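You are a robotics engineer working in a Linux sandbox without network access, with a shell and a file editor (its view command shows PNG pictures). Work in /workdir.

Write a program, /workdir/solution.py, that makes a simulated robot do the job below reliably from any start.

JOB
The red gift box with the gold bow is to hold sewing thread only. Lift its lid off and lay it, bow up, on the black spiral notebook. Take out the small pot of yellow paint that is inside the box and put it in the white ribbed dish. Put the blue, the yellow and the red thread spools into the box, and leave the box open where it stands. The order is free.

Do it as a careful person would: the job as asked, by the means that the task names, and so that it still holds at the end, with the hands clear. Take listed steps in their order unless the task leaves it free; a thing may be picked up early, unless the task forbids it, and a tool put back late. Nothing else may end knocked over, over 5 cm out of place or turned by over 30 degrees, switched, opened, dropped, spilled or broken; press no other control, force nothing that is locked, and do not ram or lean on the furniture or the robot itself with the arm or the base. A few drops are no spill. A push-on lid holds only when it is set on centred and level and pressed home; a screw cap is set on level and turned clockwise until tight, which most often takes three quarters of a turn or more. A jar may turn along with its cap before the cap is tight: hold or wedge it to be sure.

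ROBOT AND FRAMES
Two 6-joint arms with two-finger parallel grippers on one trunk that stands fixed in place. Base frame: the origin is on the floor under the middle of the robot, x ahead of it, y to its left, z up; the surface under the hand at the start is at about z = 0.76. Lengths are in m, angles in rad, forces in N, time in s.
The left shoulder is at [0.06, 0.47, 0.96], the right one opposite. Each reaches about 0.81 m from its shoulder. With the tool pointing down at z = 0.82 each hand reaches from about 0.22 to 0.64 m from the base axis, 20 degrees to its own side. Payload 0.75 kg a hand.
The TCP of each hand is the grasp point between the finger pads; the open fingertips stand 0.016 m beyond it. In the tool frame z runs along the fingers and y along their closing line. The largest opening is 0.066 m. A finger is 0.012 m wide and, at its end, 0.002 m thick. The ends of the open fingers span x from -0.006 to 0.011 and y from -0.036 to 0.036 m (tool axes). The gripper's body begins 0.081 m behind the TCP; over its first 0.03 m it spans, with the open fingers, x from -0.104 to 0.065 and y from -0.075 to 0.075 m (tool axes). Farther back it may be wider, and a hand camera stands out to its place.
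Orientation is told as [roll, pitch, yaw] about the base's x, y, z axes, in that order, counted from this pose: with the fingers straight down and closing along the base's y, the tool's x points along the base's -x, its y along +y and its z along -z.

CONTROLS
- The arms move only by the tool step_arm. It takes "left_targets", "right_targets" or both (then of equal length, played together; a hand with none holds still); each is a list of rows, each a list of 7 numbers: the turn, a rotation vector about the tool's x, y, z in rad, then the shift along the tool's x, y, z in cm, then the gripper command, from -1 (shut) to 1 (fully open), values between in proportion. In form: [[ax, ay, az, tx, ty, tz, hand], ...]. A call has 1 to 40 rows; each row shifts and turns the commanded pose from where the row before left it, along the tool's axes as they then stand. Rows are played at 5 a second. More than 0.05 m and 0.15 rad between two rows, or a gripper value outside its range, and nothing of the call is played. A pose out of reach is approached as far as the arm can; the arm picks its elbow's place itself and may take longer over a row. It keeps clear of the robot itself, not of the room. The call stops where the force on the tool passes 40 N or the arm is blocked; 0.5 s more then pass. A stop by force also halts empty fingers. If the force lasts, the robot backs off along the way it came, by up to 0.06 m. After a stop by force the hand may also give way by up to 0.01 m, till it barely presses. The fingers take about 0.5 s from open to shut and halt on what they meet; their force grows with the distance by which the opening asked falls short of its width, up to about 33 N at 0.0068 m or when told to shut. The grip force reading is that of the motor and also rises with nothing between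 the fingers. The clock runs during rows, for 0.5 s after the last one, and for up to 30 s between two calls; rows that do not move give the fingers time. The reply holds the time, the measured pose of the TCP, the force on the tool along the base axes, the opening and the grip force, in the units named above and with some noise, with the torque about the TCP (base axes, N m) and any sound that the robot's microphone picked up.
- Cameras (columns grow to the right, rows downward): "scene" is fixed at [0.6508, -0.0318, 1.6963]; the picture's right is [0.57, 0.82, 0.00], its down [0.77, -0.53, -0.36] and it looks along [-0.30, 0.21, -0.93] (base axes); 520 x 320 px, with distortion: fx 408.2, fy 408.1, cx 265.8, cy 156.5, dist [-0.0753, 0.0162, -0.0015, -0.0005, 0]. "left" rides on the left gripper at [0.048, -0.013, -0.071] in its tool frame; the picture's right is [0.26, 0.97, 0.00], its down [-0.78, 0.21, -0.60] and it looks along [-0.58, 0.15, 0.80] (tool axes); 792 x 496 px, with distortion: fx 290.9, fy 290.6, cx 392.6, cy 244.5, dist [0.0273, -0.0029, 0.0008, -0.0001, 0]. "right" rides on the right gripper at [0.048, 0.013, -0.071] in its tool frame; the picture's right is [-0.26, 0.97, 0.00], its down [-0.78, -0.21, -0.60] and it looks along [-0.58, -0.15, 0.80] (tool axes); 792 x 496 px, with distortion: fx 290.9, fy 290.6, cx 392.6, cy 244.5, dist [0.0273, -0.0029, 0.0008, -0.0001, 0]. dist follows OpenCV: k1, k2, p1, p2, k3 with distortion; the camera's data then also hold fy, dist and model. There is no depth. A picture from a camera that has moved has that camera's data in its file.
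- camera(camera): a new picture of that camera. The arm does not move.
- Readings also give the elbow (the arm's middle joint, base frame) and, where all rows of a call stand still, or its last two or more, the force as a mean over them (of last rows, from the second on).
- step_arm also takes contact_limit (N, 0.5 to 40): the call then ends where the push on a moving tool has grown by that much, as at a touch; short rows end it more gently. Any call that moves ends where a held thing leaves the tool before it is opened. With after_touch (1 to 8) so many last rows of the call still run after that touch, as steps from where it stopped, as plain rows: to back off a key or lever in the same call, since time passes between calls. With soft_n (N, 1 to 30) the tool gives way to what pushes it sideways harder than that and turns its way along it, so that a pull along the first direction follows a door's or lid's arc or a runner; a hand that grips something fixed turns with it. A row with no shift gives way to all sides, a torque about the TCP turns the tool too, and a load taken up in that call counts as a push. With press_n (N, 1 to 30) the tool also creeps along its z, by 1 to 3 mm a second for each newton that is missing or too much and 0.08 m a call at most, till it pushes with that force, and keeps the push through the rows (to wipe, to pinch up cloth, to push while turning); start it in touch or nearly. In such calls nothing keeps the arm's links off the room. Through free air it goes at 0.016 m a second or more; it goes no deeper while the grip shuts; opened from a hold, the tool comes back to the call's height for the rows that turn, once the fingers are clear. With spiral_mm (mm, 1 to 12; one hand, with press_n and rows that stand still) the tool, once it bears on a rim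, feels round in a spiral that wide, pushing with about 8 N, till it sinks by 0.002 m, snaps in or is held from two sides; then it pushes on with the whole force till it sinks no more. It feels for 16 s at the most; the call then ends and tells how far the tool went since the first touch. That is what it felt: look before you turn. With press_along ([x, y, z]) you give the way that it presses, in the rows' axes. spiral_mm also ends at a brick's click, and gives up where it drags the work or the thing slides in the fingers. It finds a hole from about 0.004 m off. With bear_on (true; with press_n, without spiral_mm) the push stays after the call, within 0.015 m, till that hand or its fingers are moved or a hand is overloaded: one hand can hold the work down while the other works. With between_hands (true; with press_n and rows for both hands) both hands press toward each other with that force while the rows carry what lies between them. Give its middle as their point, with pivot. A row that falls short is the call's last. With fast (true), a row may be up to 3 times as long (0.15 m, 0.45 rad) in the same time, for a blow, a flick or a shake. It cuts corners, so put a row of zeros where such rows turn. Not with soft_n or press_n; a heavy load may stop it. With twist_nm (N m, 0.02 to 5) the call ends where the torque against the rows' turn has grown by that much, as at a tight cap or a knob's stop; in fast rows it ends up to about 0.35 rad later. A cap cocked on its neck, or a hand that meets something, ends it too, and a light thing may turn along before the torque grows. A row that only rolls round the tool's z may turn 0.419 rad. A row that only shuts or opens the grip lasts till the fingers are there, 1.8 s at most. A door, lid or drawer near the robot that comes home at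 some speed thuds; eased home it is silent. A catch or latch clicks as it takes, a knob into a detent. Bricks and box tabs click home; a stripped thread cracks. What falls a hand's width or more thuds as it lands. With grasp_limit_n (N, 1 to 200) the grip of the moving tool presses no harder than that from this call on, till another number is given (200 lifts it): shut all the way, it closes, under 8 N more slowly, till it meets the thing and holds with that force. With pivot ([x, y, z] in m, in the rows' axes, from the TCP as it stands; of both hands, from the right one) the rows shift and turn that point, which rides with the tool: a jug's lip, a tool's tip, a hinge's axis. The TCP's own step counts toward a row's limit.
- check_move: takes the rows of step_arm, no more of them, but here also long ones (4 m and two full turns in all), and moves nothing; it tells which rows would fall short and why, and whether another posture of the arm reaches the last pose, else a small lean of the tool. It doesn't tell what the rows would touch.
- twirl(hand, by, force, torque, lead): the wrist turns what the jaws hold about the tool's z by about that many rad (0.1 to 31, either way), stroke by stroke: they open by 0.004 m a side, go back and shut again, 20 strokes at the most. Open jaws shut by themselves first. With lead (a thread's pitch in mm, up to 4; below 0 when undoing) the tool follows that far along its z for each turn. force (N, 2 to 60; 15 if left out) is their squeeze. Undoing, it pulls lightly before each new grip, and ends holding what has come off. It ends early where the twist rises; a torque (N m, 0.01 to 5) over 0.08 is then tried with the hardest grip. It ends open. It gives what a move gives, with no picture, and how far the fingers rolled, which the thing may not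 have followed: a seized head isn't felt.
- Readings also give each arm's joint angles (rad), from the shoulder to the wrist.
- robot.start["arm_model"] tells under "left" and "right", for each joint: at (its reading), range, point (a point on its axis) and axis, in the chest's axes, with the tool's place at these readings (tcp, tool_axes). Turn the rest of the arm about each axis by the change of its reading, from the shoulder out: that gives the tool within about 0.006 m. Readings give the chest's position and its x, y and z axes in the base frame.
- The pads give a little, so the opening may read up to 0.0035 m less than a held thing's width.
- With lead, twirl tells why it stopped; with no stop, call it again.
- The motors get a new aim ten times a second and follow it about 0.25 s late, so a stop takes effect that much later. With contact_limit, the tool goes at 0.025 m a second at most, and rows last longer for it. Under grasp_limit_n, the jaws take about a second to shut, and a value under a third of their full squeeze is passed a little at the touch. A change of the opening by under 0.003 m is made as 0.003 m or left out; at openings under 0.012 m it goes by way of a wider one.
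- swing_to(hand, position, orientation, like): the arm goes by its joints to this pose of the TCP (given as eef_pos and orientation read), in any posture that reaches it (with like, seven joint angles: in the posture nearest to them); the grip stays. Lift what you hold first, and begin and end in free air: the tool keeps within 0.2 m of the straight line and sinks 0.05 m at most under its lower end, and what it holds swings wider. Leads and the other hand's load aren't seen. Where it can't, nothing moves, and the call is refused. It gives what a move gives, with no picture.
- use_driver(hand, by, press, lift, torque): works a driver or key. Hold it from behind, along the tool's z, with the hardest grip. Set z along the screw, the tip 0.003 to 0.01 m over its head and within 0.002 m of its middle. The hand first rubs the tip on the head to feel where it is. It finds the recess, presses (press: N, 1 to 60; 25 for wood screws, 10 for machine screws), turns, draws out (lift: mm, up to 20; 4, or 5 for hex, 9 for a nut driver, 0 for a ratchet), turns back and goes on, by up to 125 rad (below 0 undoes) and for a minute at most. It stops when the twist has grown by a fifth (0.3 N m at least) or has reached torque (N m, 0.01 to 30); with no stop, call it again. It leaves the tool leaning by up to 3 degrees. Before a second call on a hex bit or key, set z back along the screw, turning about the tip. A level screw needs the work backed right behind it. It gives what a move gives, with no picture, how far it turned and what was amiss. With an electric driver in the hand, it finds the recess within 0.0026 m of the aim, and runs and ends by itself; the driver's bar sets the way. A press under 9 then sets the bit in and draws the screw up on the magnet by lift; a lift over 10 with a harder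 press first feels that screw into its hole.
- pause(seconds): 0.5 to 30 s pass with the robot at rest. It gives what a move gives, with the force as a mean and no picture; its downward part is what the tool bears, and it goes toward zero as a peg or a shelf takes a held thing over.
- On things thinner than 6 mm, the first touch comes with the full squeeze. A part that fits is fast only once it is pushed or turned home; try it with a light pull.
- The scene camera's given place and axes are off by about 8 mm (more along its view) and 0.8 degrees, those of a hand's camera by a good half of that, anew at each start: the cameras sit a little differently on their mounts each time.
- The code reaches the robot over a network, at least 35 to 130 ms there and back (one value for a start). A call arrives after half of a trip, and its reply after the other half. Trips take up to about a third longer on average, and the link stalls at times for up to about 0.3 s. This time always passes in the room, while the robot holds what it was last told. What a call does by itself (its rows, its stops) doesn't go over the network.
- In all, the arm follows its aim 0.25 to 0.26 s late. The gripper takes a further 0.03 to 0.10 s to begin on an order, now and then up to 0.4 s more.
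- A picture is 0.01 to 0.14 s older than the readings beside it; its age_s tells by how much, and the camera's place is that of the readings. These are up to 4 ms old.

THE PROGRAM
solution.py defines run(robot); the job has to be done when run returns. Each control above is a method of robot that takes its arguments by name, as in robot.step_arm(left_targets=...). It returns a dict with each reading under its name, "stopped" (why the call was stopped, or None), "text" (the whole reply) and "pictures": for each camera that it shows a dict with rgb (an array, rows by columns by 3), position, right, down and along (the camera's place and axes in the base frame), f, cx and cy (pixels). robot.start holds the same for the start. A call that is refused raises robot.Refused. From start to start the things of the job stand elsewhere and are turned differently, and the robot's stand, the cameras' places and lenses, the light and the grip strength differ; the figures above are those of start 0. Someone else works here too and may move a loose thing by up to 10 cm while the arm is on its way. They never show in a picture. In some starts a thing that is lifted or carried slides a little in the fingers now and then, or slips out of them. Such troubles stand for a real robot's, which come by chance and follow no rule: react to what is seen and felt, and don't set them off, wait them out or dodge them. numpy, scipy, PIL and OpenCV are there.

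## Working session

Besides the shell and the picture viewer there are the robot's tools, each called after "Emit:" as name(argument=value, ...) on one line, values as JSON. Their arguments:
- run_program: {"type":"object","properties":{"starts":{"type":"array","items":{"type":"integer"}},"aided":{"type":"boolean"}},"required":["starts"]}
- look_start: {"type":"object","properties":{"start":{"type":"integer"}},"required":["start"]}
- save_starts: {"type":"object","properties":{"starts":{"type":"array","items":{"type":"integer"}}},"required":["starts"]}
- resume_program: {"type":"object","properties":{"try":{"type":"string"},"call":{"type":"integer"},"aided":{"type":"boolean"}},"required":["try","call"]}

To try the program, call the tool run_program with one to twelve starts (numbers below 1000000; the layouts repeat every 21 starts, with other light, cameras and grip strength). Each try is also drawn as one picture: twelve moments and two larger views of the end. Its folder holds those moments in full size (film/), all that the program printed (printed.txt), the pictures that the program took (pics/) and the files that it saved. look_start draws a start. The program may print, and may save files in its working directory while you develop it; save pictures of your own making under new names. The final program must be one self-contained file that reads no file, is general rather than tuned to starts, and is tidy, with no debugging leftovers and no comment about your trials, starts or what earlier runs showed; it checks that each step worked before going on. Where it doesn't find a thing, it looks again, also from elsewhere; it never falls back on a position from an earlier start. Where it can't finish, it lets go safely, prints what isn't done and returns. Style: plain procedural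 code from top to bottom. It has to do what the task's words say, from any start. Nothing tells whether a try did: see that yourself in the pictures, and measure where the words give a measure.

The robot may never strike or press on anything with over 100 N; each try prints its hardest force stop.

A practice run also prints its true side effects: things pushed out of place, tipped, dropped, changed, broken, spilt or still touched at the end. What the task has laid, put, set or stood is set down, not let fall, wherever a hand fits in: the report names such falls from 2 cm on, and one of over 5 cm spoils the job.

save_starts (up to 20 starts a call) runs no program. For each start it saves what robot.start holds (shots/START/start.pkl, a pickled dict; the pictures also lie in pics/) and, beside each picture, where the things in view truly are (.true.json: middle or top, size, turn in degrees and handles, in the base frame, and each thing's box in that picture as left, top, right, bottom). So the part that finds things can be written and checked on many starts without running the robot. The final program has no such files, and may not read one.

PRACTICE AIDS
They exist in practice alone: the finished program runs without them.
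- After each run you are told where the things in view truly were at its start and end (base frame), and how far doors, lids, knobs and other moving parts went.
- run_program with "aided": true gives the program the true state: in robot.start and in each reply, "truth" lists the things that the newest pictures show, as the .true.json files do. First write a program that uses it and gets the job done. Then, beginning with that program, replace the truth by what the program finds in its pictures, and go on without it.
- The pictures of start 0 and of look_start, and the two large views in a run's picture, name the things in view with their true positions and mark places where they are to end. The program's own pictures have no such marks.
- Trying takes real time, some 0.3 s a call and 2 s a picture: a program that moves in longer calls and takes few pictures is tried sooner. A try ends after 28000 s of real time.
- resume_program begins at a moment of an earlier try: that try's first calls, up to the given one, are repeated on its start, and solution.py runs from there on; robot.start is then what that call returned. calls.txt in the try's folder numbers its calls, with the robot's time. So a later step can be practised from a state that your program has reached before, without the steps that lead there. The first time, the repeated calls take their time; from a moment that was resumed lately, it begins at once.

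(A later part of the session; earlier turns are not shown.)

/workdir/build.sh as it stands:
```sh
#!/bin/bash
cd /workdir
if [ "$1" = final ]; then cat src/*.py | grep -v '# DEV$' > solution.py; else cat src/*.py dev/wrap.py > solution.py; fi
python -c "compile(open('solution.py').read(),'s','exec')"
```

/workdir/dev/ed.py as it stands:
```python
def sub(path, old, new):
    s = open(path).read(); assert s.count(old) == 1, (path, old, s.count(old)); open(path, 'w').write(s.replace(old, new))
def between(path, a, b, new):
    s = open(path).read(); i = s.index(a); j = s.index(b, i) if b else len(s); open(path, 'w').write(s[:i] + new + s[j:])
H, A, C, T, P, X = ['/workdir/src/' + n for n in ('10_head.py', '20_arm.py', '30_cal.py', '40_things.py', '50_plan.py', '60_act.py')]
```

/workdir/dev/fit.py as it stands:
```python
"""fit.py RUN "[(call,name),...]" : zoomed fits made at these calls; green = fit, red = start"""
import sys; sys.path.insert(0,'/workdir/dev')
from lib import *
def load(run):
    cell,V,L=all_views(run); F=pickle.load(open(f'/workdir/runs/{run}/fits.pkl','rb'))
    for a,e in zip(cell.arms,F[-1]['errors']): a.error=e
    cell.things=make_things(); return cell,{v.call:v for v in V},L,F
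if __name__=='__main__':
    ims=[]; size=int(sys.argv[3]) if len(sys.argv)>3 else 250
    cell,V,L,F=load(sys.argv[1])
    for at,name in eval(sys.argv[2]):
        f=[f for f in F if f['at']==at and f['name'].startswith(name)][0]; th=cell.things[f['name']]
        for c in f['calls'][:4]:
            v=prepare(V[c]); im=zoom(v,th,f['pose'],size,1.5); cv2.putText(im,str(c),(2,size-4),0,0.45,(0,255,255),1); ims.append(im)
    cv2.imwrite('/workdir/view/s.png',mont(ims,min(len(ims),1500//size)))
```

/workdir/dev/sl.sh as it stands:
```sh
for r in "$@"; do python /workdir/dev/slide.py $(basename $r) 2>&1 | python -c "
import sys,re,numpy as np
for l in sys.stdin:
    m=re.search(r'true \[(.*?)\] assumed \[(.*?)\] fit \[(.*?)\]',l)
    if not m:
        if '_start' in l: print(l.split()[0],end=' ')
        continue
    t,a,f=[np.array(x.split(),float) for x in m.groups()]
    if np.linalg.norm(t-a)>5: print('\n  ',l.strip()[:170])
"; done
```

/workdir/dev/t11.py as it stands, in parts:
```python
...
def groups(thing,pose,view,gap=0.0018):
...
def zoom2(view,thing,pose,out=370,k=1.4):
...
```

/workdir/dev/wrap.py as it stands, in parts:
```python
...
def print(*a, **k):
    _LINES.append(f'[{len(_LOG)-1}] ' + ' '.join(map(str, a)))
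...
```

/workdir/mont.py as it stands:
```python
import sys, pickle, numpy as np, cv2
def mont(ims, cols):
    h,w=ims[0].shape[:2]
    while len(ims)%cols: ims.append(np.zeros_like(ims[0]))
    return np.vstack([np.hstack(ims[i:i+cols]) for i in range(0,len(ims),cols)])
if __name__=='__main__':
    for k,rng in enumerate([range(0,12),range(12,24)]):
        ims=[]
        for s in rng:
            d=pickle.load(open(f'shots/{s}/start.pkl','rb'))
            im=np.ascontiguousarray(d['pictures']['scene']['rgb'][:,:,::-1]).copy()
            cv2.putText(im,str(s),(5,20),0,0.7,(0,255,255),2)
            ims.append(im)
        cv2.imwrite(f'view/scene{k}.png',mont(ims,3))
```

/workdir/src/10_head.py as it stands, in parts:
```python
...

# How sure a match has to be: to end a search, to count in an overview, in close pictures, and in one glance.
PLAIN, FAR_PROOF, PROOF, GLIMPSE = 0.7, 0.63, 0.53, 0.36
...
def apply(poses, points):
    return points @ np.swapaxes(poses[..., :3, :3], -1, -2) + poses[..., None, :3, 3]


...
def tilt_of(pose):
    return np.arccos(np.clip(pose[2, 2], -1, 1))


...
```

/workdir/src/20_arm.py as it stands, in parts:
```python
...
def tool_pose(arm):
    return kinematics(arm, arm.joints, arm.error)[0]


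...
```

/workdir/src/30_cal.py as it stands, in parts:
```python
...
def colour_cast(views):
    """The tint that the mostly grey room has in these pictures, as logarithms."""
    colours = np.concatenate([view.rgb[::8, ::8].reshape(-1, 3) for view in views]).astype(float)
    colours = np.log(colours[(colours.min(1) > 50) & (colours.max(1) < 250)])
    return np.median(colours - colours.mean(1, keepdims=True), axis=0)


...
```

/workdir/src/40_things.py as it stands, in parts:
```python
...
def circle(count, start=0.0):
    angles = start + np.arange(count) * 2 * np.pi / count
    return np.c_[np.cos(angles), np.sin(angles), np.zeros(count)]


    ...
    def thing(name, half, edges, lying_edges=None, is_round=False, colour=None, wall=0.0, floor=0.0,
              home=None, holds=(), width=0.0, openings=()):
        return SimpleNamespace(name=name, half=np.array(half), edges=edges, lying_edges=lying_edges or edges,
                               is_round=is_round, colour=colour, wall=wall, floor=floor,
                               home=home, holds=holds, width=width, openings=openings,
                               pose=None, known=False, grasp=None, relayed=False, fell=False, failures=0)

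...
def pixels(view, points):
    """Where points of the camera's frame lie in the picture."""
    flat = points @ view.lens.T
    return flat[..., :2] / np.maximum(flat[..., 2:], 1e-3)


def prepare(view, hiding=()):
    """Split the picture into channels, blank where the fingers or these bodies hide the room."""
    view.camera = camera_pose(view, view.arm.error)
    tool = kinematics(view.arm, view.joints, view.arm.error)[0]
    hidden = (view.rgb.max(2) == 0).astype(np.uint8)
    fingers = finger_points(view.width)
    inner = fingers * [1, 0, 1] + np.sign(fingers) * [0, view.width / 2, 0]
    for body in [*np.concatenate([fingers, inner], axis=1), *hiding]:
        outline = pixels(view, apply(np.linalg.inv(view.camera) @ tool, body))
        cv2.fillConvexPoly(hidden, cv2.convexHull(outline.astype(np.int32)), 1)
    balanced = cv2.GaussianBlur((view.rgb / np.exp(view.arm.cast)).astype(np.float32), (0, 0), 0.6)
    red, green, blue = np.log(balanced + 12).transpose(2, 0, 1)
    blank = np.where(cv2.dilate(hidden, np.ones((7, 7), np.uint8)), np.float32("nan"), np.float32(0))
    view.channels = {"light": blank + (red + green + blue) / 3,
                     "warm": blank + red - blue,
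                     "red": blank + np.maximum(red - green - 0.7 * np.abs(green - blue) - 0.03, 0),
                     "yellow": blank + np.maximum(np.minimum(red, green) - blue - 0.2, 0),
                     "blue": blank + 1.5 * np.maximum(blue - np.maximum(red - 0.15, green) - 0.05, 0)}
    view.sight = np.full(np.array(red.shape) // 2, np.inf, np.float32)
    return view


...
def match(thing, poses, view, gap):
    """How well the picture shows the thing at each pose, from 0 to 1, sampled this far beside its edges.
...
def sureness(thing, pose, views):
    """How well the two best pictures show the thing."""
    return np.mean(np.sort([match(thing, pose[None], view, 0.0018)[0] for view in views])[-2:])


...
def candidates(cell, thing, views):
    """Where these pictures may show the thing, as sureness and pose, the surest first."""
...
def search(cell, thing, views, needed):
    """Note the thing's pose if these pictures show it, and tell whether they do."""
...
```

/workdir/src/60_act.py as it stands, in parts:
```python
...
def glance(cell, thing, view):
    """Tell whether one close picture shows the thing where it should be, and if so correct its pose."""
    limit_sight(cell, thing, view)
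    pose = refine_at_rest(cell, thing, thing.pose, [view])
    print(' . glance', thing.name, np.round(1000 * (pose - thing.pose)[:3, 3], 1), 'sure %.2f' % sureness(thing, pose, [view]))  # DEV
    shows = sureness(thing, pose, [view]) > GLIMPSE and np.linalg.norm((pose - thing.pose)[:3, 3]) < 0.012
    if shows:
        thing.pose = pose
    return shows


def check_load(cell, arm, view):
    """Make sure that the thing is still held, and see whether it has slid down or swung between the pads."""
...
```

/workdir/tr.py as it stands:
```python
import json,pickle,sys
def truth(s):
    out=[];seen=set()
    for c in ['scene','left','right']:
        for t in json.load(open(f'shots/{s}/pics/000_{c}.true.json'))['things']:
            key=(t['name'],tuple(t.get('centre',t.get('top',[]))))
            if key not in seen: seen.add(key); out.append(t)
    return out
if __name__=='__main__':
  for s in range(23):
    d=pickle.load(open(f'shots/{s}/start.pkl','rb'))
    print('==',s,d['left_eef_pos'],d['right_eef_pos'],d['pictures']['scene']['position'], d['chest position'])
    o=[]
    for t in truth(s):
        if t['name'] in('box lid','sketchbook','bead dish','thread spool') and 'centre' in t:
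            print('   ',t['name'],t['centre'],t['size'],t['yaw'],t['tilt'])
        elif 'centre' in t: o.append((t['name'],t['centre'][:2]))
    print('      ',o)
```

```bash
cd /workdir; grep -n "search.*tilt [6-9][0-9]\|search.*tilt 1[0-9][0-9]\|MADE" runs/014_*/notes.txt | cut -c1-150 | head -60; cat dev/t7.py; cat /tmp/b1.txt /tmp/b2.txt
```

```text
runs/014_start42/notes.txt:26:[105] MADE-UP DROP pot [0.401 0.039 0.917]
runs/014_start42/notes.txt:31:[114]  . search pot 6 3 [ 0.5282 -0.1405  0.7854] tilt 90 sure 0.36
runs/014_start42/notes.txt:60:[261] MADE-UP DROP blue spool [0.342 0.016 0.845]
runs/014_start42/notes.txt:93:[386] MADE-UP DROP red spool [0.5   0.123 0.912]
runs/014_start42/notes.txt:98:[395]  . search red spool 6 3 [0.4427 0.1215 0.7707] tilt 90 sure 0.42
runs/014_start42/notes.txt:101:[425]  . search red spool 6 14 [0.5935 0.4128 0.7722] tilt 90 sure 0.58
runs/014_start44/notes.txt:14:[51] MADE-UP DROP lid [0.347 0.316 0.947]
runs/014_start44/notes.txt:27:[90] MADE-UP DROP pot [0.408 0.043 0.919]
runs/014_start44/notes.txt:32:[99]  . search pot 6 3 [0.5035 0.0259 0.7814] tilt 90 sure 0.56
runs/014_start44/notes.txt:35:[129]  . search pot 6 14 [0.5277 0.184  0.7861] tilt 90 sure 0.54
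runs/014_start44/notes.txt:38:[159]  . search pot 6 14 [0.6311 0.5124 0.7837] tilt 90 sure 0.65
runs/014_start44/notes.txt:42:[171]  . search pot 1 3 [0.6325 0.5144 0.7852] tilt 90 sure 0.15
runs/014_start44/notes.txt:44:[171]  . search pot 6 3 [0.7089 0.3355 0.7857] tilt 90 sure 0.49
runs/014_start44/notes.txt:45:[201]  . search pot 1 14 [0.6283 0.5207 0.79  ] tilt 90 sure 0.23
runs/014_start44/notes.txt:47:[201]  . search pot 6 14 [ 0.4634 -0.1039  0.7843] tilt 90 sure 0.50
runs/014_start44/notes.txt:48:[231]  . search pot 1 14 [0.626  0.5292 0.7909] tilt 90 sure 0.48
runs/014_start44/notes.txt:52:[243]  . search pot 1 3 [0.625  0.526  0.7934] tilt 90 sure 0.14
runs/014_start44/notes.txt:54:[243]  . search pot 6 3 [0.7116 0.353  0.7858] tilt 90 sure 0.48
runs/014_start44/notes.txt:55:[273]  . search pot 1 14 [0.6297 0.5114 0.7872] tilt 90 sure 0.34
runs/014_start44/notes.txt:57:[273]  . search pot 6 14 [0.4883 0.0501 0.7829] tilt 90 sure 0.49
runs/014_start44/notes.txt:58:[303]  . search pot 1 14 [0.6189 0.5405 0.7967] tilt 90 sure 0.44
runs/014_start44/notes.txt:62:[315]  . search pot 1 3 [0.6039 0.5366 0.7977] tilt 90 sure 0.16
runs/014_start44/notes.txt:64:[315]  . search pot 6 3 [0.4944 0.5364 0.782 ] tilt 90 sure 0.49
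runs/014_start44/notes.txt:65:[345]  . search pot 1 14 [0.6203 0.5407 0.7987] tilt 90 sure 0.24
runs/014_start44/notes.txt:67:[345]  . search pot 6 14 [0.5518 0.4223 0.7839] tilt 90 sure 0.65
runs/014_start44/notes.txt:71:[357]  . search pot 1 3 [0.5601 0.4196 0.7818] tilt 90 sure 0.14
runs/014_start44/notes.txt:73:[357]  . search pot 6 3 [0.6976 0.5435 0.7848] tilt 90 sure 0.39
runs/014_start44/notes.txt:74:[387]  . search pot 1 14 [0.5538 0.4214 0.7835] tilt 90 sure 0.17
runs/014_start44/notes.txt:76:[387]  . search pot 6 14 [0.486  0.0466 0.7825] tilt 90 sure 0.52
runs/014_start44/notes.txt:77:[417]  . search pot 1 14 [0.5564 0.4144 0.7882] tilt 90 sure 0.48
runs/014_start46/notes.txt:26:[103] MADE-UP DROP pot [0.282 0.046 0.914]
runs/014_start46/notes.txt:48:[187] MADE-UP DROP blue spool [0.429 0.076 0.914]
runs/014_start46/notes.txt:90:[360] MADE-UP DROP red spool [0.524 0.1   0.92 ]
runs/014_start46/notes.txt:95:[369]  . search red spool 6 3 [0.4516 0.1187 0.78  ] tilt 90 sure 0.61
runs/014_start46/notes.txt:99:[375]  . search red spool 1 3 [0.4514 0.1195 0.7828] tilt 90 sure 0.50
runs/014_start48/notes.txt:14:[52] MADE-UP DROP lid [0.454 0.274 0.937]
runs/014_start48/notes.txt:43:[158] MADE-UP DROP pot [0.392 0.094 0.924]
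runs/014_start48/notes.txt:48:[166]  . search pot 6 3 [0.4117 0.1208 0.7805] tilt 90 sure 0.65
runs/014_start48/notes.txt:50:[172]  . search pot 1 3 [0.411  0.1199 0.7818] tilt 90 sure 0.65
runs/014_start48/notes.txt:52:[178]  . search pot 1 3 [0.4114 0.1198 0.7801] tilt 90 sure 0.67
runs/014_start48/notes.txt:54:[184]  . search pot 1 3 [0.4115 0.1201 0.7799] tilt 90 sure 0.65
runs/014_start48/notes.txt:56:[190]  . search pot 1 3 [0.4112 0.12   0.7802] tilt 90 sure 0.65
runs/014_start50/notes.txt:26:[104] MADE-UP DROP pot [0.382 0.037 0.919]
runs/014_start50/notes.txt:31:[113]  . search pot 6 3 [0.5097 0.0291 0.7841] tilt 90 sure 0.47
runs/014_start50/notes.txt:34:[143]  . search pot 6 14 [0.4272 0.0666 0.7824] tilt 90 sure 0.64
runs/014_start50/notes.txt:36:[149]  . search pot 1 3 [0.4224 0.0603 0.782 ] tilt 90 sure 0.10
runs/014_start50/notes.txt:38:[149]  . search pot 6 3 [0.5152 0.0603 0.7838] tilt 90 sure 0.57
runs/014_start50/notes.txt:39:[179]  . search pot 1 14 [0.4253 0.0675 0.7869] tilt 90 sure 0.24
runs/014_start50/notes.txt:41:[179]  . search pot 6 14 [0.4046 0.2232 0.782 ] tilt 90 sure 0.56
runs/014_start50/notes.txt:42:[209]  . search pot 1 14 [0.4226 0.0508 0.7769] tilt 90 sure 0.45
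runs/014_start50/notes.txt:46:[223]  . search pot 1 3 [0.4227 0.053  0.7758] tilt 90 sure 0.10
runs/014_start50/notes.txt:48:[223]  . search pot 6 3 [0.5248 0.0493 0.7828] tilt 90 sure 0.54
runs/014_start50/notes.txt:49:[253]  . search pot 1 14 [0.4238 0.0644 0.7869] tilt 90 sure 0.43
runs/014_start50/notes.txt:51:[259]  . search pot 1 3 [0.4205 0.0616 0.7861] tilt 90 sure 0.10
runs/014_start50/notes.txt:53:[259]  . search pot 6 3 [0.5151 0.0612 0.7858] tilt 90 sure 0.60
runs/014_start50/notes.txt:54:[289]  . search pot 1 14 [0.4289 0.0696 0.7918] tilt 90 sure 0.45
runs/014_start50/notes.txt:56:[295]  . search pot 1 3 [0.4184 0.064  0.7906] tilt 90 sure 0.10
runs/014_start50/notes.txt:58:[295]  . search pot 6 3 [0.517  0.0628 0.7839] tilt 90 sure 0.55
runs/014_start50/notes.txt:59:[325]  . search pot 1 14 [0.4374 0.0676 0.7933] tilt 90 sure 0.34
runs/014_start50/notes.txt:61:[325]  . search pot 6 14 [ 0.5173 -0.0259  0.7808] tilt 90 sure 0.48
import sys; sys.path.insert(0,'/workdir/dev')
from lib import *
cell=SimpleNamespace(things=make_things(),random=np.random.default_rng(0)); th=cell.things['pot']
V=[prepare(v) for v in pickle.load(open('/workdir/dev/lie.pkl','rb'))]; ims=[]
for vs in (V[:3],V[3:4],V[4:5],V[5:8],V[8:9],V[9:]):
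    P=refine_at_rest(cell,th,vs[0].true,vs); print(np.round(1000*(P-vs[0].true)[:3,3],1),np.round(np.degrees(turn_between(vs[0].true,P)),1),sureness(th,P,vs))
    ims+=[zoom(v,th,P,240,1.3) for v in vs]
cv2.imwrite('/workdir/view/s.png',mont(ims,5))
013_start13 131s
013_start15 100s
015_start1001 139s
015_start3004 89s
013_start18 82s
013_start30 78s
015_start2002 94s
015_start4005 108s
013_start16 61s
013_start38 68s
```

```bash
cd /workdir; cat > dev/t12.py <<'EOF'
import sys,time; sys.path.insert(0,'/workdir/dev')
from t11 import *
import lib
ims=[]
for run,at,name in eval(sys.argv[1]):
    cell,V,L,F=load(run); vs=list(V.values())[:14]
    for a in cell.arms: a.cast=colour_cast([v for v in vs if v.arm is a])
    for n in ('lid','box'):
        fs=[f for f in F if f['name']==n and not f['held'] and f['at']<=at and len(f['calls'])==3]
        if fs and n!=name: cell.things[n].pose,cell.things[n].known=fs[-1]['pose'],True
    f=[f for f in F if f['at']==at and not f['held']][0]; th=[t for t in cell.things.values() if t.name.startswith(name)][0]
    views=[prepare(V[c]) for c in f['calls']]; t0=time.time()
    c=candidates(cell,th,views); print(run,at,name,'%.0fs'%(time.time()-t0),[(round(s,2),np.round(p[:3,3],3).tolist(),int(np.degrees(tilt_of(p)))) for s,p in c[:3]])
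    if c:
        best=sorted(views,key=lambda v:-match(th,c[0][1][None],v,0.0018)[0])[:2]
        for v in best:
            ims.append(zoom2(v,th,c[0][1],300,1.6))
            q=pixels(v,apply(np.linalg.inv(v.camera),c[0][1][None,:3,3]))[0].astype(int); print('   rgb',(v.rgb[q[1]-1:q[1]+2,q[0]-1:q[0]+2].reshape(-1,3).mean(0)/np.exp(v.arm.cast)).round())
    del V,views
cv2.imwrite('/workdir/view/s.png',mont(ims,4))
EOF
OMP_NUM_THREADS=1 python dev/t12.py "[('014_start42',395,'red'),('014_start46',369,'red'),('014_start42',114,'pot'),('014_start44',99,'pot'),('014_start48',166,'pot'),('014_start50',113,'pot'),('015_start2002',362,'red'),('013_start15',352,'red')]"
```

```text
014_start42 395 red 3s [(np.float64(0.55), [0.478, 0.126, 0.787], 0), (np.float64(0.47), [0.541, 0.39, 0.775], 90), (np.float64(0.44), [0.588, 0.415, 0.771], 90)]
   rgb [220. 227. 235.]
   rgb [243. 255. 267.]
014_start46 369 red 4s [(np.float64(0.73), [0.456, 0.119, 0.777], 90), (np.float64(0.72), [0.456, 0.12, 0.78], 90), (np.float64(0.61), [0.458, 0.12, 0.777], 90)]
   rgb [124.  44.  42.]
   rgb [103.  34.  34.]
014_start42 114 pot 2s [(np.float64(0.48), [0.474, 0.069, 0.792], 0), (np.float64(0.32), [0.422, -0.02, 0.776], 90), (np.float64(0.31), [0.455, 0.073, 0.784], 0)]
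   rgb [208. 214. 218.]
   rgb [198. 205. 210.]
014_start44 99 pot 3s [(np.float64(0.47), [0.481, 0.052, 0.79], 0), (np.float64(0.46), [0.48, 0.058, 0.786], 90), (np.float64(0.43), [0.482, 0.051, 0.785], 0)]
   rgb [134. 137. 142.]
   rgb [212. 217. 221.]
014_start48 166 pot 3s [(np.float64(0.75), [0.41, 0.122, 0.785], 90), (np.float64(0.74), [0.411, 0.121, 0.782], 90), (np.float64(0.53), [0.45, 0.116, 0.791], 0)]
   rgb [191. 175.  91.]
   rgb [158. 143.  68.]
014_start50 113 pot 3s [(np.float64(0.47), [0.484, 0.079, 0.783], 90), (np.float64(0.43), [0.465, 0.074, 0.783], 0), (np.float64(0.41), [0.506, 0.081, 0.798], 0)]
   rgb [102.  23.  21.]
   rgb [156. 161. 167.]
015_start2002 362 red 4s [(np.float64(0.5), [0.557, 0.449, 0.772], 90), (np.float64(0.46), [0.552, 0.445, 0.781], 90), (np.float64(0.46), [0.636, 0.542, 0.775], 90)]
   rgb [194.  62. 126.]
   rgb [186.  57. 120.]
013_start15 352 red 4s [(np.float64(0.62), [0.544, 0.106, 0.788], 0), (np.float64(0.61), [0.545, 0.106, 0.784], 0), (np.float64(0.48), [0.551, 0.407, 0.776], 90)]
   rgb [210. 217. 224.]
   rgb [209. 217. 225.]
```

View /workdir/view/s.png

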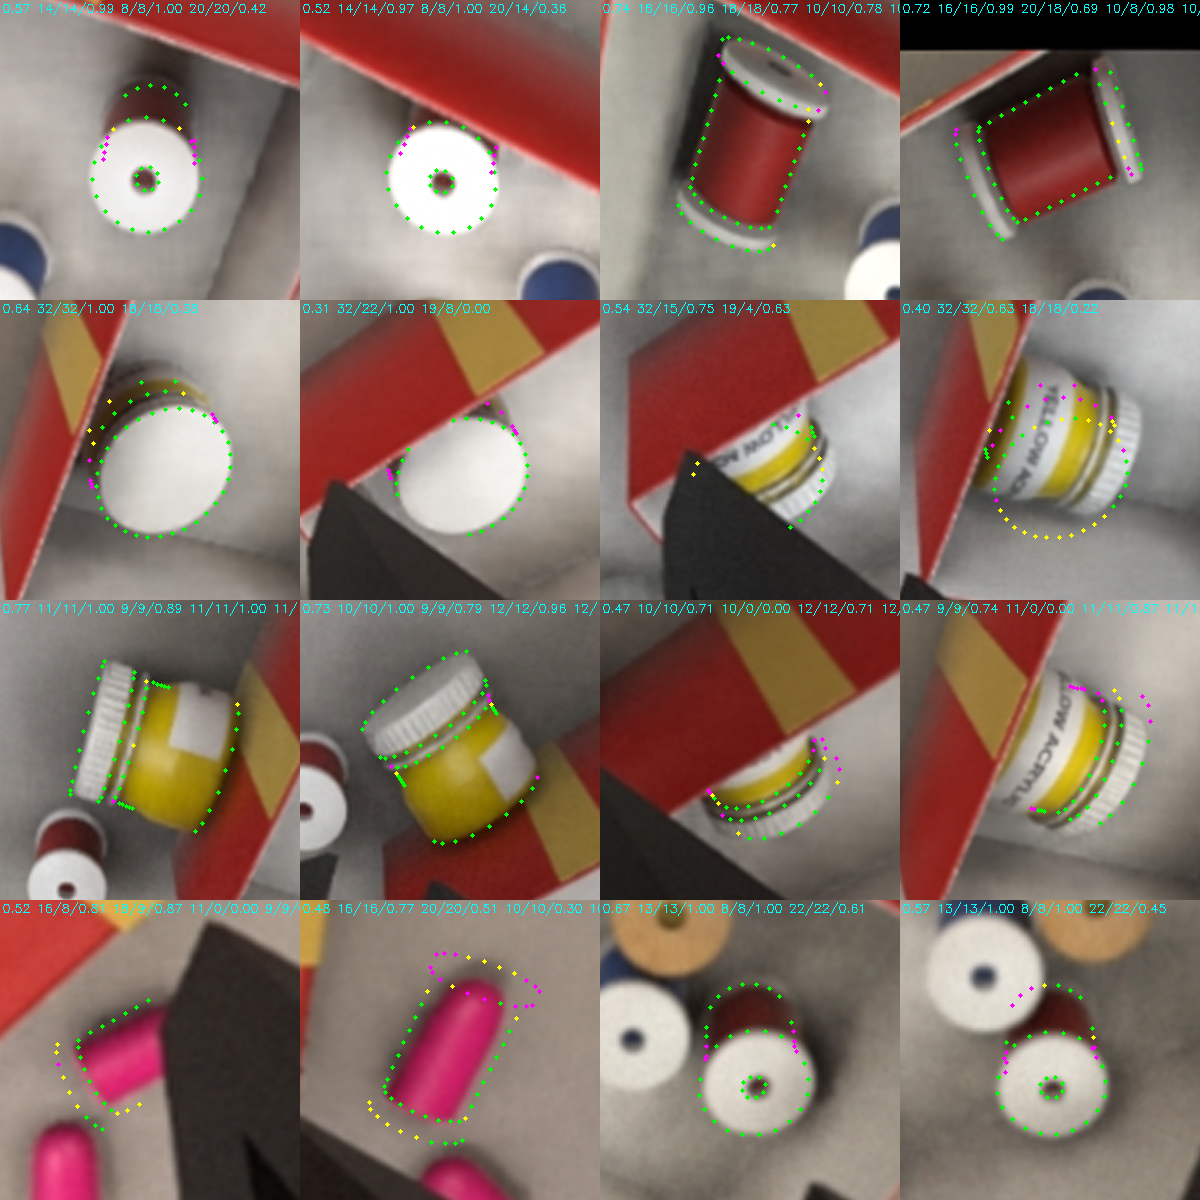

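```bash
cd /workdir; cat > /tmp/e.py <<'EOF'
import sys; sys.path.insert(0,'/workdir/dev')
from ed import *
sub(C.replace('30_cal','40_things'),'''"red": blank + np.maximum(red - green - 0.7 * np.abs(green - blue) - 0.03, 0),''','''"red": blank + np.maximum(red - green - np.maximum(0.7 * (green - blue), 2 * (blue - green)) - 0.03, 0),''')
sub(X,'''    shows = sureness(thing, pose, [view]) > GLIMPSE and np.linalg.norm((pose - thing.pose)[:3, 3]) < 0.012
''','''    needed = GLIMPSE if thing.is_round else PROOF
    shows = sureness(thing, pose, [view]) > needed and np.linalg.norm((pose - thing.pose)[:3, 3]) < 0.012
''')
sub(H,'in close pictures, and in one glance.','in close pictures, at a glance for round things.')
EOF
python /tmp/e.py; cat > dev/t13.py <<'EOF'
"""check_load on recorded views with the present match"""
import sys,time; sys.path.insert(0,'/workdir/dev')
from slide import *
import lib
cv2.setNumThreads(1)
for run in sys.argv[1:]:
    cell,V,L,F=load(run); vs=list(V.values())[:14]; N=open(f'/workdir/runs/{run}/notes.txt').read()
    for a in cell.arms: a.cast=colour_cast([v for v in vs if v.arm is a])
    for f in F:
        if not f['held']: continue
        v=prepare(V[f['calls'][0]]); th=cell.things[f['name']]; arm=v.arm; arm.joints=v.joints; arm.width=v.width; arm.held=th
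        th.grasp=np.linalg.inv(f['start'])@tool_pose(arm); g0=th.grasp; out=[]
        lib.print=lambda *a:out.append(' '.join(map(str,a))); lib._FITS=[]
        lib.check_load(cell,arm,v); old=re.search(r'\[%d\]  . load .*'%f['at'],N).group(0)
        print(run,f['at'],out[0][8:].split(' w ')[0],'TAKEN' if th.grasp is not g0 else '','  | old',old.split(f['name'])[1].split(' w ')[0]); arm.held=None; v.channels=None
EOF
export OMP_NUM_THREADS=1 OPENBLAS_NUM_THREADS=1; python dev/sum.py runs/013_* runs/015_* runs/012_* | grep -B1 "load" | cut -c1-120 | grep -v "^--" | head -40
```

```text
013_start13 legs 8 | grasp xy 1.4 z -1.1..1.4 | place xy 2.1 z -0.9..3.5 | glance (0.38, 'pot') | search (0.38, 'noteboo
     load 133 pot [ 1. -0. -1.] rot -0 0.47 0.38
013_start14 legs 8 | grasp xy 4.6 z -2.6..1.0 | place xy 2.9 z -0.0..3.9 | glance (0.44, 'pot') | search (0.54, 'noteboo
     load 54 lid [0. 0. 2.] rot -0 0.35 0.38
013_start18 legs 8 | grasp xy 3.1 z -3.6..1.4 | place xy 2.1 z -1.2..3.0 | glance (0.44, 'pot') | search (0.52, 'yellow 
     load 53 lid [ 0.1 -1.5  2. ] rot 2 0.32 0.34
013_start21 legs 7 | grasp xy 1.7 z -2.5..1.2 | place xy 2.1 z 0.4..2.6 | glance (0.51, 'pot') | search (0.48, 'notebook
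     load 54 lid [ 2.  -1.5 -4. ] rot 0 0.34 0.4
013_start30 legs 8 | grasp xy 2.0 z -1.6..1.4 | place xy 2.0 z 0.0..5.1 | glance (0.5, 'pot') | search (0.43, 'notebook'
     load 53 lid [-2.1  1.5 -1. ] rot -2 0.37 0.39
015_start1001 legs 8 | grasp xy 2.4 z -1.9..1.4 | place xy 2.6 z -1.3..3.1 | glance (0.4, 'pot') | search (0.44, 'notebo
     load 53 lid [ 0.  -1.5 -4. ] rot -2 0.27 0.37
015_start2002 legs 7 | grasp xy 1.8 z -2.2..1.2 | place xy 2.1 z -0.1..3.1 | glance (0.41, 'pot') | search (0.54, 'noteb
     load 52 lid [-0. -0.  1.] rot 0 0.39 0.38
015_start3004 legs 9 | grasp xy 2.2 z -2.0..1.2 | place xy 3.2 z -1.0..8.1 | glance (0.5, 'pot') | search (0.49, 'notebo
     load 53 lid [ 2.1  1.5 -0. ] rot 2 0.36 0.38
     load 150 pot [-2.8 -1.5 -3.4] rot -16 0.31 0.52
015_start5006 legs 7 | grasp xy 3.0 z -2.0..1.1 | place xy 3.3 z -0.4..2.9 | glance (0.37, 'pot') | search (0.52, 'noteb
     load 103 pot [-0.4 -1.5 -0.4] rot -14 0.49 0.36
015_start6007 legs 8 | grasp xy 2.8 z -2.7..1.2 | place xy 1.9 z 0.2..3.2 | glance (0.58, 'blue spool') | search (0.54, 
     load 370 red spool [-1.4 -1.5 -4.3] rot -5 0.38 0.7
015_start9010 legs 9 | grasp xy 1.3 z -1.1..1.3 | place xy 3.7 z -1.5..4.3 | glance (0.58, 'dish') | search (0.48, 'note
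     load 377 yellow spool [ 2.  -1.5 -4. ] rot 0 0.51 0.83
012_start10 legs 7 | grasp xy 1.7 z -2.1..0.3 | place xy 2.0 z 0.5..3.5 | glance (0.41, 'pot') | search (0.52, 'notebook
     load 53 lid [ 1.6 -0.  -0.5] rot 1 0.39 0.37
012_start2 legs 8 | grasp xy 2.0 z -2.5..1.1 | place xy 1.4 z 0.9..3.1 | glance (0.55, 'pot') | search (0.58, 'notebook'
     load 52 lid [0.2 0.2 1. ] rot -1 0.43 0.39
012_start3 legs 8 | grasp xy 2.0 z -0.4..1.5 | place xy 2.5 z -0.7..2.8 | glance (0.6, 'dish') | search (0.54, 'notebook
     load 105 pot [-0.2 -0.2  3.1] rot 3 0.46 0.41
     load 280 yellow spool [-1.3  0.6 -3.6] rot 3 0.17 0.77
012_start4 legs 7 | grasp xy 1.1 z -2.0..1.6 | place xy 3.3 z 0.5..3.5 | glance (0.43, 'pot') | search (0.5, 'notebook')
     load 104 pot [0.4 0.1 3.8] rot 4 0.39 0.32
012_start5 legs 6 | grasp xy 2.3 z -4.0..3.9 | place xy 4.3 z 1.2..14.9 | glance (0.49, 'pot') | search (0.58, 'notebook
     load 52 lid [-0.6 -0.3  3.2] rot -2 0.27 0.5
     load 103 pot [-0.1 -0.8  6.8] rot -7 0.06 0.31
012_start6 legs 6 | grasp xy 2.0 z -2.2..1.0 | place xy 2.0 z 1.1..4.9 | glance (0.46, 'pot') | search (0.52, 'notebook'
     load 105 pot [0.3 0.4 8.9] rot 6 0.46 0.37
012_start7 legs 7 | grasp xy 2.3 z -4.1..1.4 | place xy 3.4 z 0.1..5.1 | glance (0.38, 'pot') | search (0.48, 'notebook'
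     load 97 pot [-1.3  0.1  4.6] rot -9 0.26 0.48
     load 103 pot [-1.4 -0.8  9.3] rot -2 0.25 0.28
```

```bash
cd /workdir; export OMP_NUM_THREADS=1 OPENBLAS_NUM_THREADS=1; python dev/t13.py 015_start3004 015_start5006 015_start6007 013_start18 > /tmp/l1.txt 2>&1 & python dev/t13.py 015_start9010 012_start5 012_start7 012_start6 > /tmp/l2.txt 2>&1; wait; cat /tmp/l1.txt /tmp/l2.txt | grep "pot\|lid\|TAKEN" | cut -c1-170; dev/sl.sh runs/012_start5 runs/012_start7 runs/012_start6
```

```text
015_start3004 50 lid [ 4.2 -0.  -2.1] [-0.   4.6 -0. ] sure 0.35 -> 0.40    | old  [ 2.   1.5 -1. ] [-0.  0.  0.] sure 0.42 -> 0.44
015_start3004 53 lid [ 2.1  1.5 -0. ] [-0.   2.3  0. ] sure 0.31 -> 0.37    | old  [ 2.1  1.5 -0. ] [-0.   2.3  0. ] sure 0.36 -> 0.38
015_start3004 98 pot [-1.  0. -0.] [ 0. -0. -0.] sure 0.77 -> 0.77    | old  [-1.  0. -0.] [ 0. -0.  0.] sure 0.69 -> 0.70
015_start3004 104 pot [-1.  0.  0.] [-0.  0.  0.] sure 0.60 -> 0.56    | old  [-1.  0.  0.] [ 0. -0.  0.] sure 0.45 -> 0.52
015_start3004 145 pot [-2.8  0.   1. ] [-0.  -4.6  0. ] sure 0.38 -> 0.52    | old  [-2.8  0.   1. ] [-0.  -4.6  0. ] sure 0.46 -> 0.58
015_start3004 150 pot [-2.  -1.5  3. ] [ 0. -0. -0.] sure 0.22 -> 0.59 TAKEN   | old  [-2.8 -1.5 -3.4] [ -0. -16.  -0.] sure 0.31 -> 0.52
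015_start3004 152 pot [ 1.4 -1.5 -2.1] [ 0.  -4.6 -0. ] sure 0.45 -> 0.62    | old  [ 1.4 -1.5 -2.1] [-0.  -4.6 -0. ] sure 0.47 -> 0.65
015_start3004 194 pot [-3.2 -0.  -2.2] [ 0.  -9.2  0. ] sure 0.36 -> 0.53 TAKEN   | old  [-3.2 -0.  -2.2] [ 0.  -9.2  0. ] sure 0.43 -> 0.57
015_start3004 199 pot [-2.  -1.5  2. ] [0. 0. 0.] sure 0.30 -> 0.61 TAKEN   | old  [-2.  -1.5  2. ] [ 0.  0. -0.] sure 0.35 -> 0.63
015_start5006 49 lid [ 1. -0. -1.] [-0.  0.  0.] sure 0.43 -> 0.43    | old  [-0. -0. -1.] [ 0.  0. -0.] sure 0.61 -> 0.57
015_start5006 52 lid [-0.1  0.  -0.1] [ 0.  -4.6 -0. ] sure 0.44 -> 0.48    | old  [-1.  -1.5  1. ] [-0. -0. -0.] sure 0.48 -> 0.46
015_start5006 97 pot [-2.2 -1.5  0. ] [ 0.  -2.3 -0. ] sure 0.51 -> 0.72 TAKEN   | old  [-2.2 -1.5  0. ] [ 0.  -2.3 -0. ] sure 0.44 -> 0.64
015_start5006 103 pot [-0.4 -1.5 -0.4] [  0.  -13.8  -0. ] sure 0.52 -> 0.55    | old  [-0.4 -1.5 -0.4] [  0.  -13.8  -0. ] sure 0.49 -> 0.36
015_start5006 142 pot [-0. -0.  0.] [ 0. -0.  0.] sure 0.75 -> 0.75    | old  [-1. -0. -0.] [ 0. -0.  0.] sure 0.70 -> 0.71
015_start5006 148 pot [-1.  0.  0.] [-0.  0. -0.] sure 0.72 -> 0.72    | old  [-1. -0.  0.] [-0.  0. -0.] sure 0.68 -> 0.67
015_start6007 50 lid [-0.  0. -1.] [-0. -0. -0.] sure 0.54 -> 0.54    | old  [-1.  0. -0.] [-0. -0. -0.] sure 0.66 -> 0.69
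015_start6007 53 lid [-0.1  1.5 -0. ] [ 0.  -2.3 -0. ] sure 0.38 -> 0.46    | old  [-0.1  1.5 -0. ] [ 0.  -2.3  0. ] sure 0.38 -> 0.48
015_start6007 98 pot [-2.2 -1.5  1. ] [-0.  -2.3  0. ] sure 0.40 -> 0.43    | old  [-1.2 -1.5 -0. ] [-0.  -2.3  0. ] sure 0.44 -> 0.49
015_start6007 104 pot [-0.2 -1.5 -0. ] [-0.  -2.3  0. ] sure 0.60 -> 0.64    | old  [-0.2 -1.5 -0. ] [-0.  -2.3  0. ] sure 0.62 -> 0.67
015_start6007 144 pot [-2.5  0.   0. ] [ 0.  -2.3  0. ] sure 0.58 -> 0.71    | old  [-2.5  0.   0. ] [ 0.  -2.3  0. ] sure 0.65 -> 0.73
015_start6007 149 pot [-2.5 -1.5  0. ] [ 0.  -2.3 -0. ] sure 0.62 -> 0.73    | old  [-2.5 -1.5  0. ] [ 0.  -2.3 -0. ] sure 0.69 -> 0.71
015_start6007 370 red spool [-1.4 -1.5 -4.3] [-0.  -4.6  0. ] sure 0.41 -> 0.59 TAKEN   | old  [-1.4 -1.5 -4.3] [-0.  -4.6 -0. ] sure 0.38 -> 0.70
013_start18 50 lid [0. 0. 0.] [ 0.  0. -0.] sure 0.48 -> 0.48    | old  [-0. -0. -1.] [0. 0. 0.] sure 0.61 -> 0.61
013_start18 53 lid [ 0.1 -1.5  2. ] [0.  2.3 0. ] sure 0.31 -> 0.32    | old  [ 0.1 -1.5  2. ] [0.  2.3 0. ] sure 0.32 -> 0.34
013_start18 98 pot [-2.2 -1.5 -0.9] [ 0.  -2.3  0. ] sure 0.53 -> 0.73    | old  [-2.2 -1.5 -0.9] [ 0.  -2.3  0. ] sure 0.37 -> 0.69
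013_start18 104 pot [-0.2  1.5  1. ] [-0.  -2.3  0. ] sure 0.51 -> 0.55    | old  [-0.2  1.5  1. ] [-0.  -2.3  0. ] sure 0.50 -> 0.47
013_start18 144 pot [-2. -0.  1.] [0. 0. 0.] sure 0.72 -> 0.75    | old  [-2. -0.  1.] [0. 0. 0.] sure 0.74 -> 0.72
013_start18 149 pot [-2.  -1.5  1. ] [ 0.  0. -0.] sure 0.68 -> 0.70    | old  [-2.  -1.5  1. ] [-0.  0. -0.] sure 0.71 -> 0.69
015_start9010 51 lid [ 0. -0. -0.] [ 0. -0.  0.] sure 0.49 -> 0.49    | old  [ 0. -0. -0.] [ 0. -0. -0.] sure 0.67 -> 0.67
015_start9010 54 lid [-1.  -0.   0.9] [-0.  -2.3  0. ] sure 0.42 -> 0.42    | old  [-1.  -0.   0.9] [ 0.  -2.3  0. ] sure 0.50 -> 0.49
015_start9010 99 pot [-2.2  1.5  2. ] [ 0.  -2.3 -0. ] sure 0.78 -> 0.80    | old  [-2.2  1.5  2. ] [ 0.  -2.3 -0. ] sure 0.74 -> 0.75
015_start9010 105 pot [-2.2 -0.   3. ] [-0.  -2.3 -0. ] sure 0.52 -> 0.63    | old  [-2.2 -0.   3. ] [ 0.  -2.3 -0. ] sure 0.54 -> 0.65
015_start9010 145 pot [0. 0. 0.] [-0. -0.  0.] sure 0.68 -> 0.68    | old  [0. 0. 0.] [-0. -0.  0.] sure 0.65 -> 0.65
015_start9010 150 pot [1. 0. 0.] [-0. -0.  0.] sure 0.64 -> 0.67    | old  [-0.  0.  0.] [ 0. -0.  0.] sure 0.62 -> 0.62
015_start9010 154 pot [-2.  0.  1.] [0. 0. 0.] sure 0.68 -> 0.69    | old  [-2.  0.  1.] [-0.  0.  0.] sure 0.67 -> 0.69
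015_start9010 195 pot [-0.5  0.  -1. ] [-0.  -2.3 -0. ] sure 0.45 -> 0.54    | old  [-0.5 -0.  -1. ] [-0.  -2.3 -0. ] sure 0.52 -> 0.59
015_start9010 200 pot [-2.5 -0.  -1. ] [-0.  -2.3  0. ] sure 0.41 -> 0.51    | old  [-1.5  1.5 -1. ] [ 0.  -2.3  0. ] sure 0.48 -> 0.57
012_start5 49 lid [-1. -0.  1.] [ 0. -0.  0.] sure 0.60 -> 0.58    | old  [-0.8  0.1  0.6] [-0.  -0.8 -0. ] sure 0.66 -> 0.64
012_start5 52 lid [-1.  -1.5  4. ] [ 0.  0. -0.] sure 0.29 -> 0.50    | old  [-0.6 -0.3  3.2] [ 0.1 -2.   0. ] sure 0.27 -> 0.50
012_start5 97 pot [-2.1 -1.5 14.9] [-0.  -4.6 -0. ] sure 0.14 -> 0.71 TAKEN   | old  [ 0.  -1.1  6. ] [-0.  -7.4 -0.2] sure 0.08 -> 0.42
012_start5 103 pot [ 0.9 -1.5  4.9] [ 0.  -6.9  0. ] sure 0.10 -> 0.45    | old  [-0.1 -0.8  6.8] [ 0.  -7.4 -0.3] sure 0.06 -> 0.31
012_start5 141 pot [ 0.5  0.  -2. ] [ 0.  -2.3  0. ] sure 0.58 -> 0.74    | old  [-0.9  0.1 -0.6] [-0.  -2.3  0.1] sure 0.54 -> 0.72
012_start5 146 pot [ 1.  0. -2.] [-0.  0. -0.] sure 0.51 -> 0.63    | old  [-0.5  0.1 -1. ] [ 0.1 -2.  -0.1] sure 0.50 -> 0.56
012_start7 49 lid [ 1.  0. -1.] [-0.  0.  0.] sure 0.45 -> 0.46    | old  [-0.4 -0.1  0.5] [-0.  -0.9  0.1] sure 0.55 -> 0.55
012_start7 52 lid [-2.   1.5 -0. ] [ 0.  -2.3 -0. ] sure 0.34 -> 0.31    | old  [ 0.3 -0.5 -0.8] [ 0.3 -0.4 -0. ] sure 0.38 -> 0.43
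012_start7 97 pot [-2.3 -1.5  8.9] [ 0.  -4.6 -0. ] sure 0.25 -> 0.72 TAKEN   | old  [-1.3  0.1  4.6] [-0.1 -8.9  0.1] sure 0.26 -> 0.48
012_start7 103 pot [-0.7 -1.5  4.8] [ 0.  -4.6 -0. ] sure 0.27 -> 0.52 TAKEN   | old  [-1.4 -0.8  9.3] [-0.1 -2.   0.3] sure 0.25 -> 0.28
012_start7 143 pot [-0.  -1.5 -1. ] [-0.  0. -0.] sure 0.52 -> 0.73    | old  [ 0.  -0.2 -1.4] [ 0. -1.  0.] sure 0.54 -> 0.71
012_start7 148 pot [ 2.  -1.5 -2. ] [ 0. -0.  0.] sure 0.49 -> 0.72 TAKEN   | old  [ 0.4 -0.3 -1.3] [ 0.2 -0.5 -0.1] sure 0.50 -> 0.69
012_start6 50 lid [-2.   1.5  2. ] [-0. -0. -0.] sure 0.59 -> 0.56    | old  [-0.6  0.2  0.7] [-0.1  0.3  0.2] sure 0.63 -> 0.61
012_start6 54 lid [-2.   1.5  1. ] [0. 0. 0.] sure 0.46 -> 0.54    | old  [-0.3 -0.1 -1.2] [-0.1 -0.6  0.2] sure 0.53 -> 0.56
012_start6 99 pot [0. 0. 0.] [ 0. -0. -0.] sure 0.73 -> 0.73    | old  [-1.1 -0.  -6.2] [-0.2 -9.9  0. ] sure 0.63 -> 0.42
012_start6 105 pot [-0.4  0.   0.9] [-0.  -2.3  0. ] sure 0.54 -> 0.57    | old  [0.3 0.4 8.9] [0.2 5.9 0.3] sure 0.46 -> 0.37
012_start6 146 pot [-0.  -1.5 -0. ] [0. 0. 0.] sure 0.71 -> 0.74    | old  [ 0.1 -0.4 -0.4] [ 0.  -0.2 -0. ] sure 0.68 -> 0.71
012_start6 151 pot [-0.  -1.5  0. ] [-0.  0. -0.] sure 0.72 -> 0.74    | old  [ 0.2 -0.4 -0.2] [ 0. -0. -0.] sure 0.67 -> 0.71bash: dev/sl.sh: Permission denied
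```

```bash
cd /workdir; cat > dev/t14.py <<'EOF'
import sys,time; sys.path.insert(0,'/workdir/dev')
from t11 import *
ims=[]
for run,ats in eval(sys.argv[1]):
    cell,V,L,F=load(run); vs=list(V.values())[:14]
    for a in cell.arms: a.cast=colour_cast([v for v in vs if v.arm is a])
    for at in ats:
        f=[f for f in F if f['at']==at and f['held']][0]; th=cell.things[f['name']]; v=prepare(V[at])
        im=np.ascontiguousarray(v.rgb[:,:,::-1]); g,marks=groups(th,f['start'],v)
        for p,x in marks:
            q=pixels(v,apply(np.linalg.inv(v.camera)@f['start'],p[None])[0]); cv2.circle(im,(int(q[0]),int(q[1])),3,(0,255,0) if x>0.6 else (0,255,255) if x>0.25 else (255,0,255),-1)
        cv2.putText(im,' '.join(g),(2,16),0,0.6,(255,255,0),2); ims.append(im)
cv2.imwrite('/workdir/view/s.png',mont(ims,2))
EOF
python dev/t14.py "[('013_start18',[50,53]),('015_start3004',[50,53])]"
```

```text
(no output)
```

View /workdir/view/s.png

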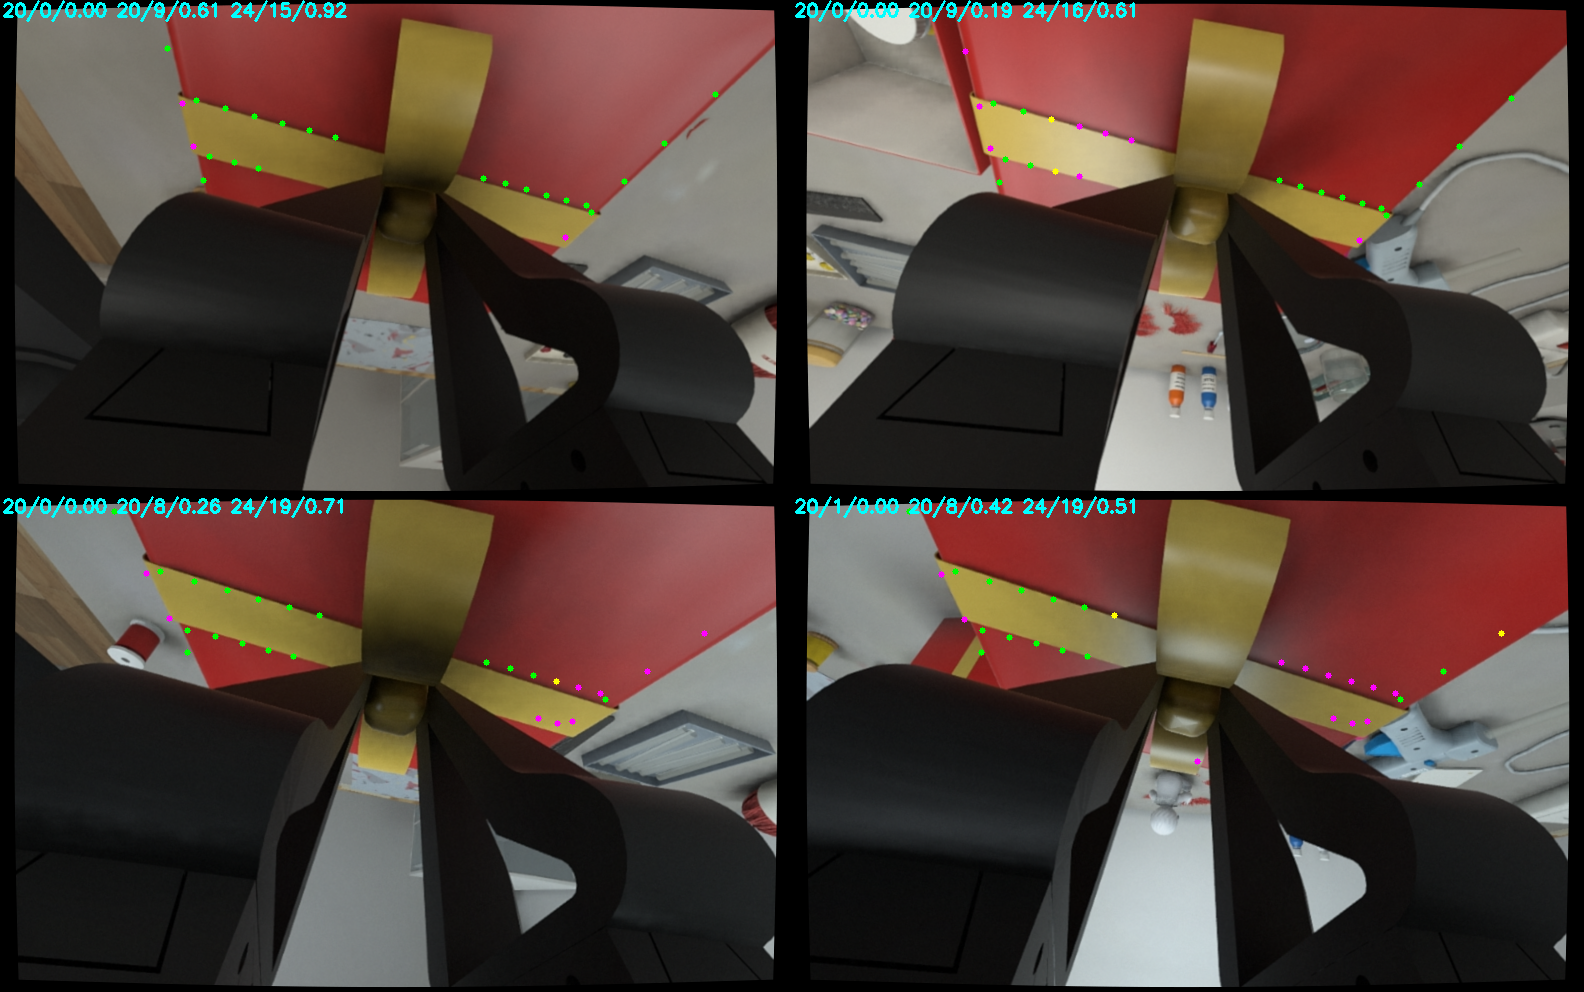

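```bash
cd /workdir; ./build.sh; python dev/t4.py "range(2)" 2>&1 | tail -5
```

```text
0 14s pot l y -45 t  3 c5 R | pot r y  60 t 24 h16 c31>5.8 y40 [0 0] | blu r y  46 t -0 c18 R | blu l y -35 t -0 h4 c19>10.5 y-90 [0 8] | yel l y -89 t 12 h4 c17>6.1 y-0 [40  0] | red l y -25 t 12 h4 c18>6.1 y-90 [  0 -40]
1 14s pot l y  -0 t  6 c5 R | pot r y  95 t 42 h16 c27>4.1 y40 [0 0] | blu r y  49 t -0 c16 R | blu l y -55 t  3 h4 c18>9.8 y-0 [-8  0] | yel r y  40 t -0 c18 R | yel l y -55 t 15 h8 c22>8.8 y-0 [32  0] | red l y -63 t 18 h8 c21>7.0 y-90 [  0 -40]
```

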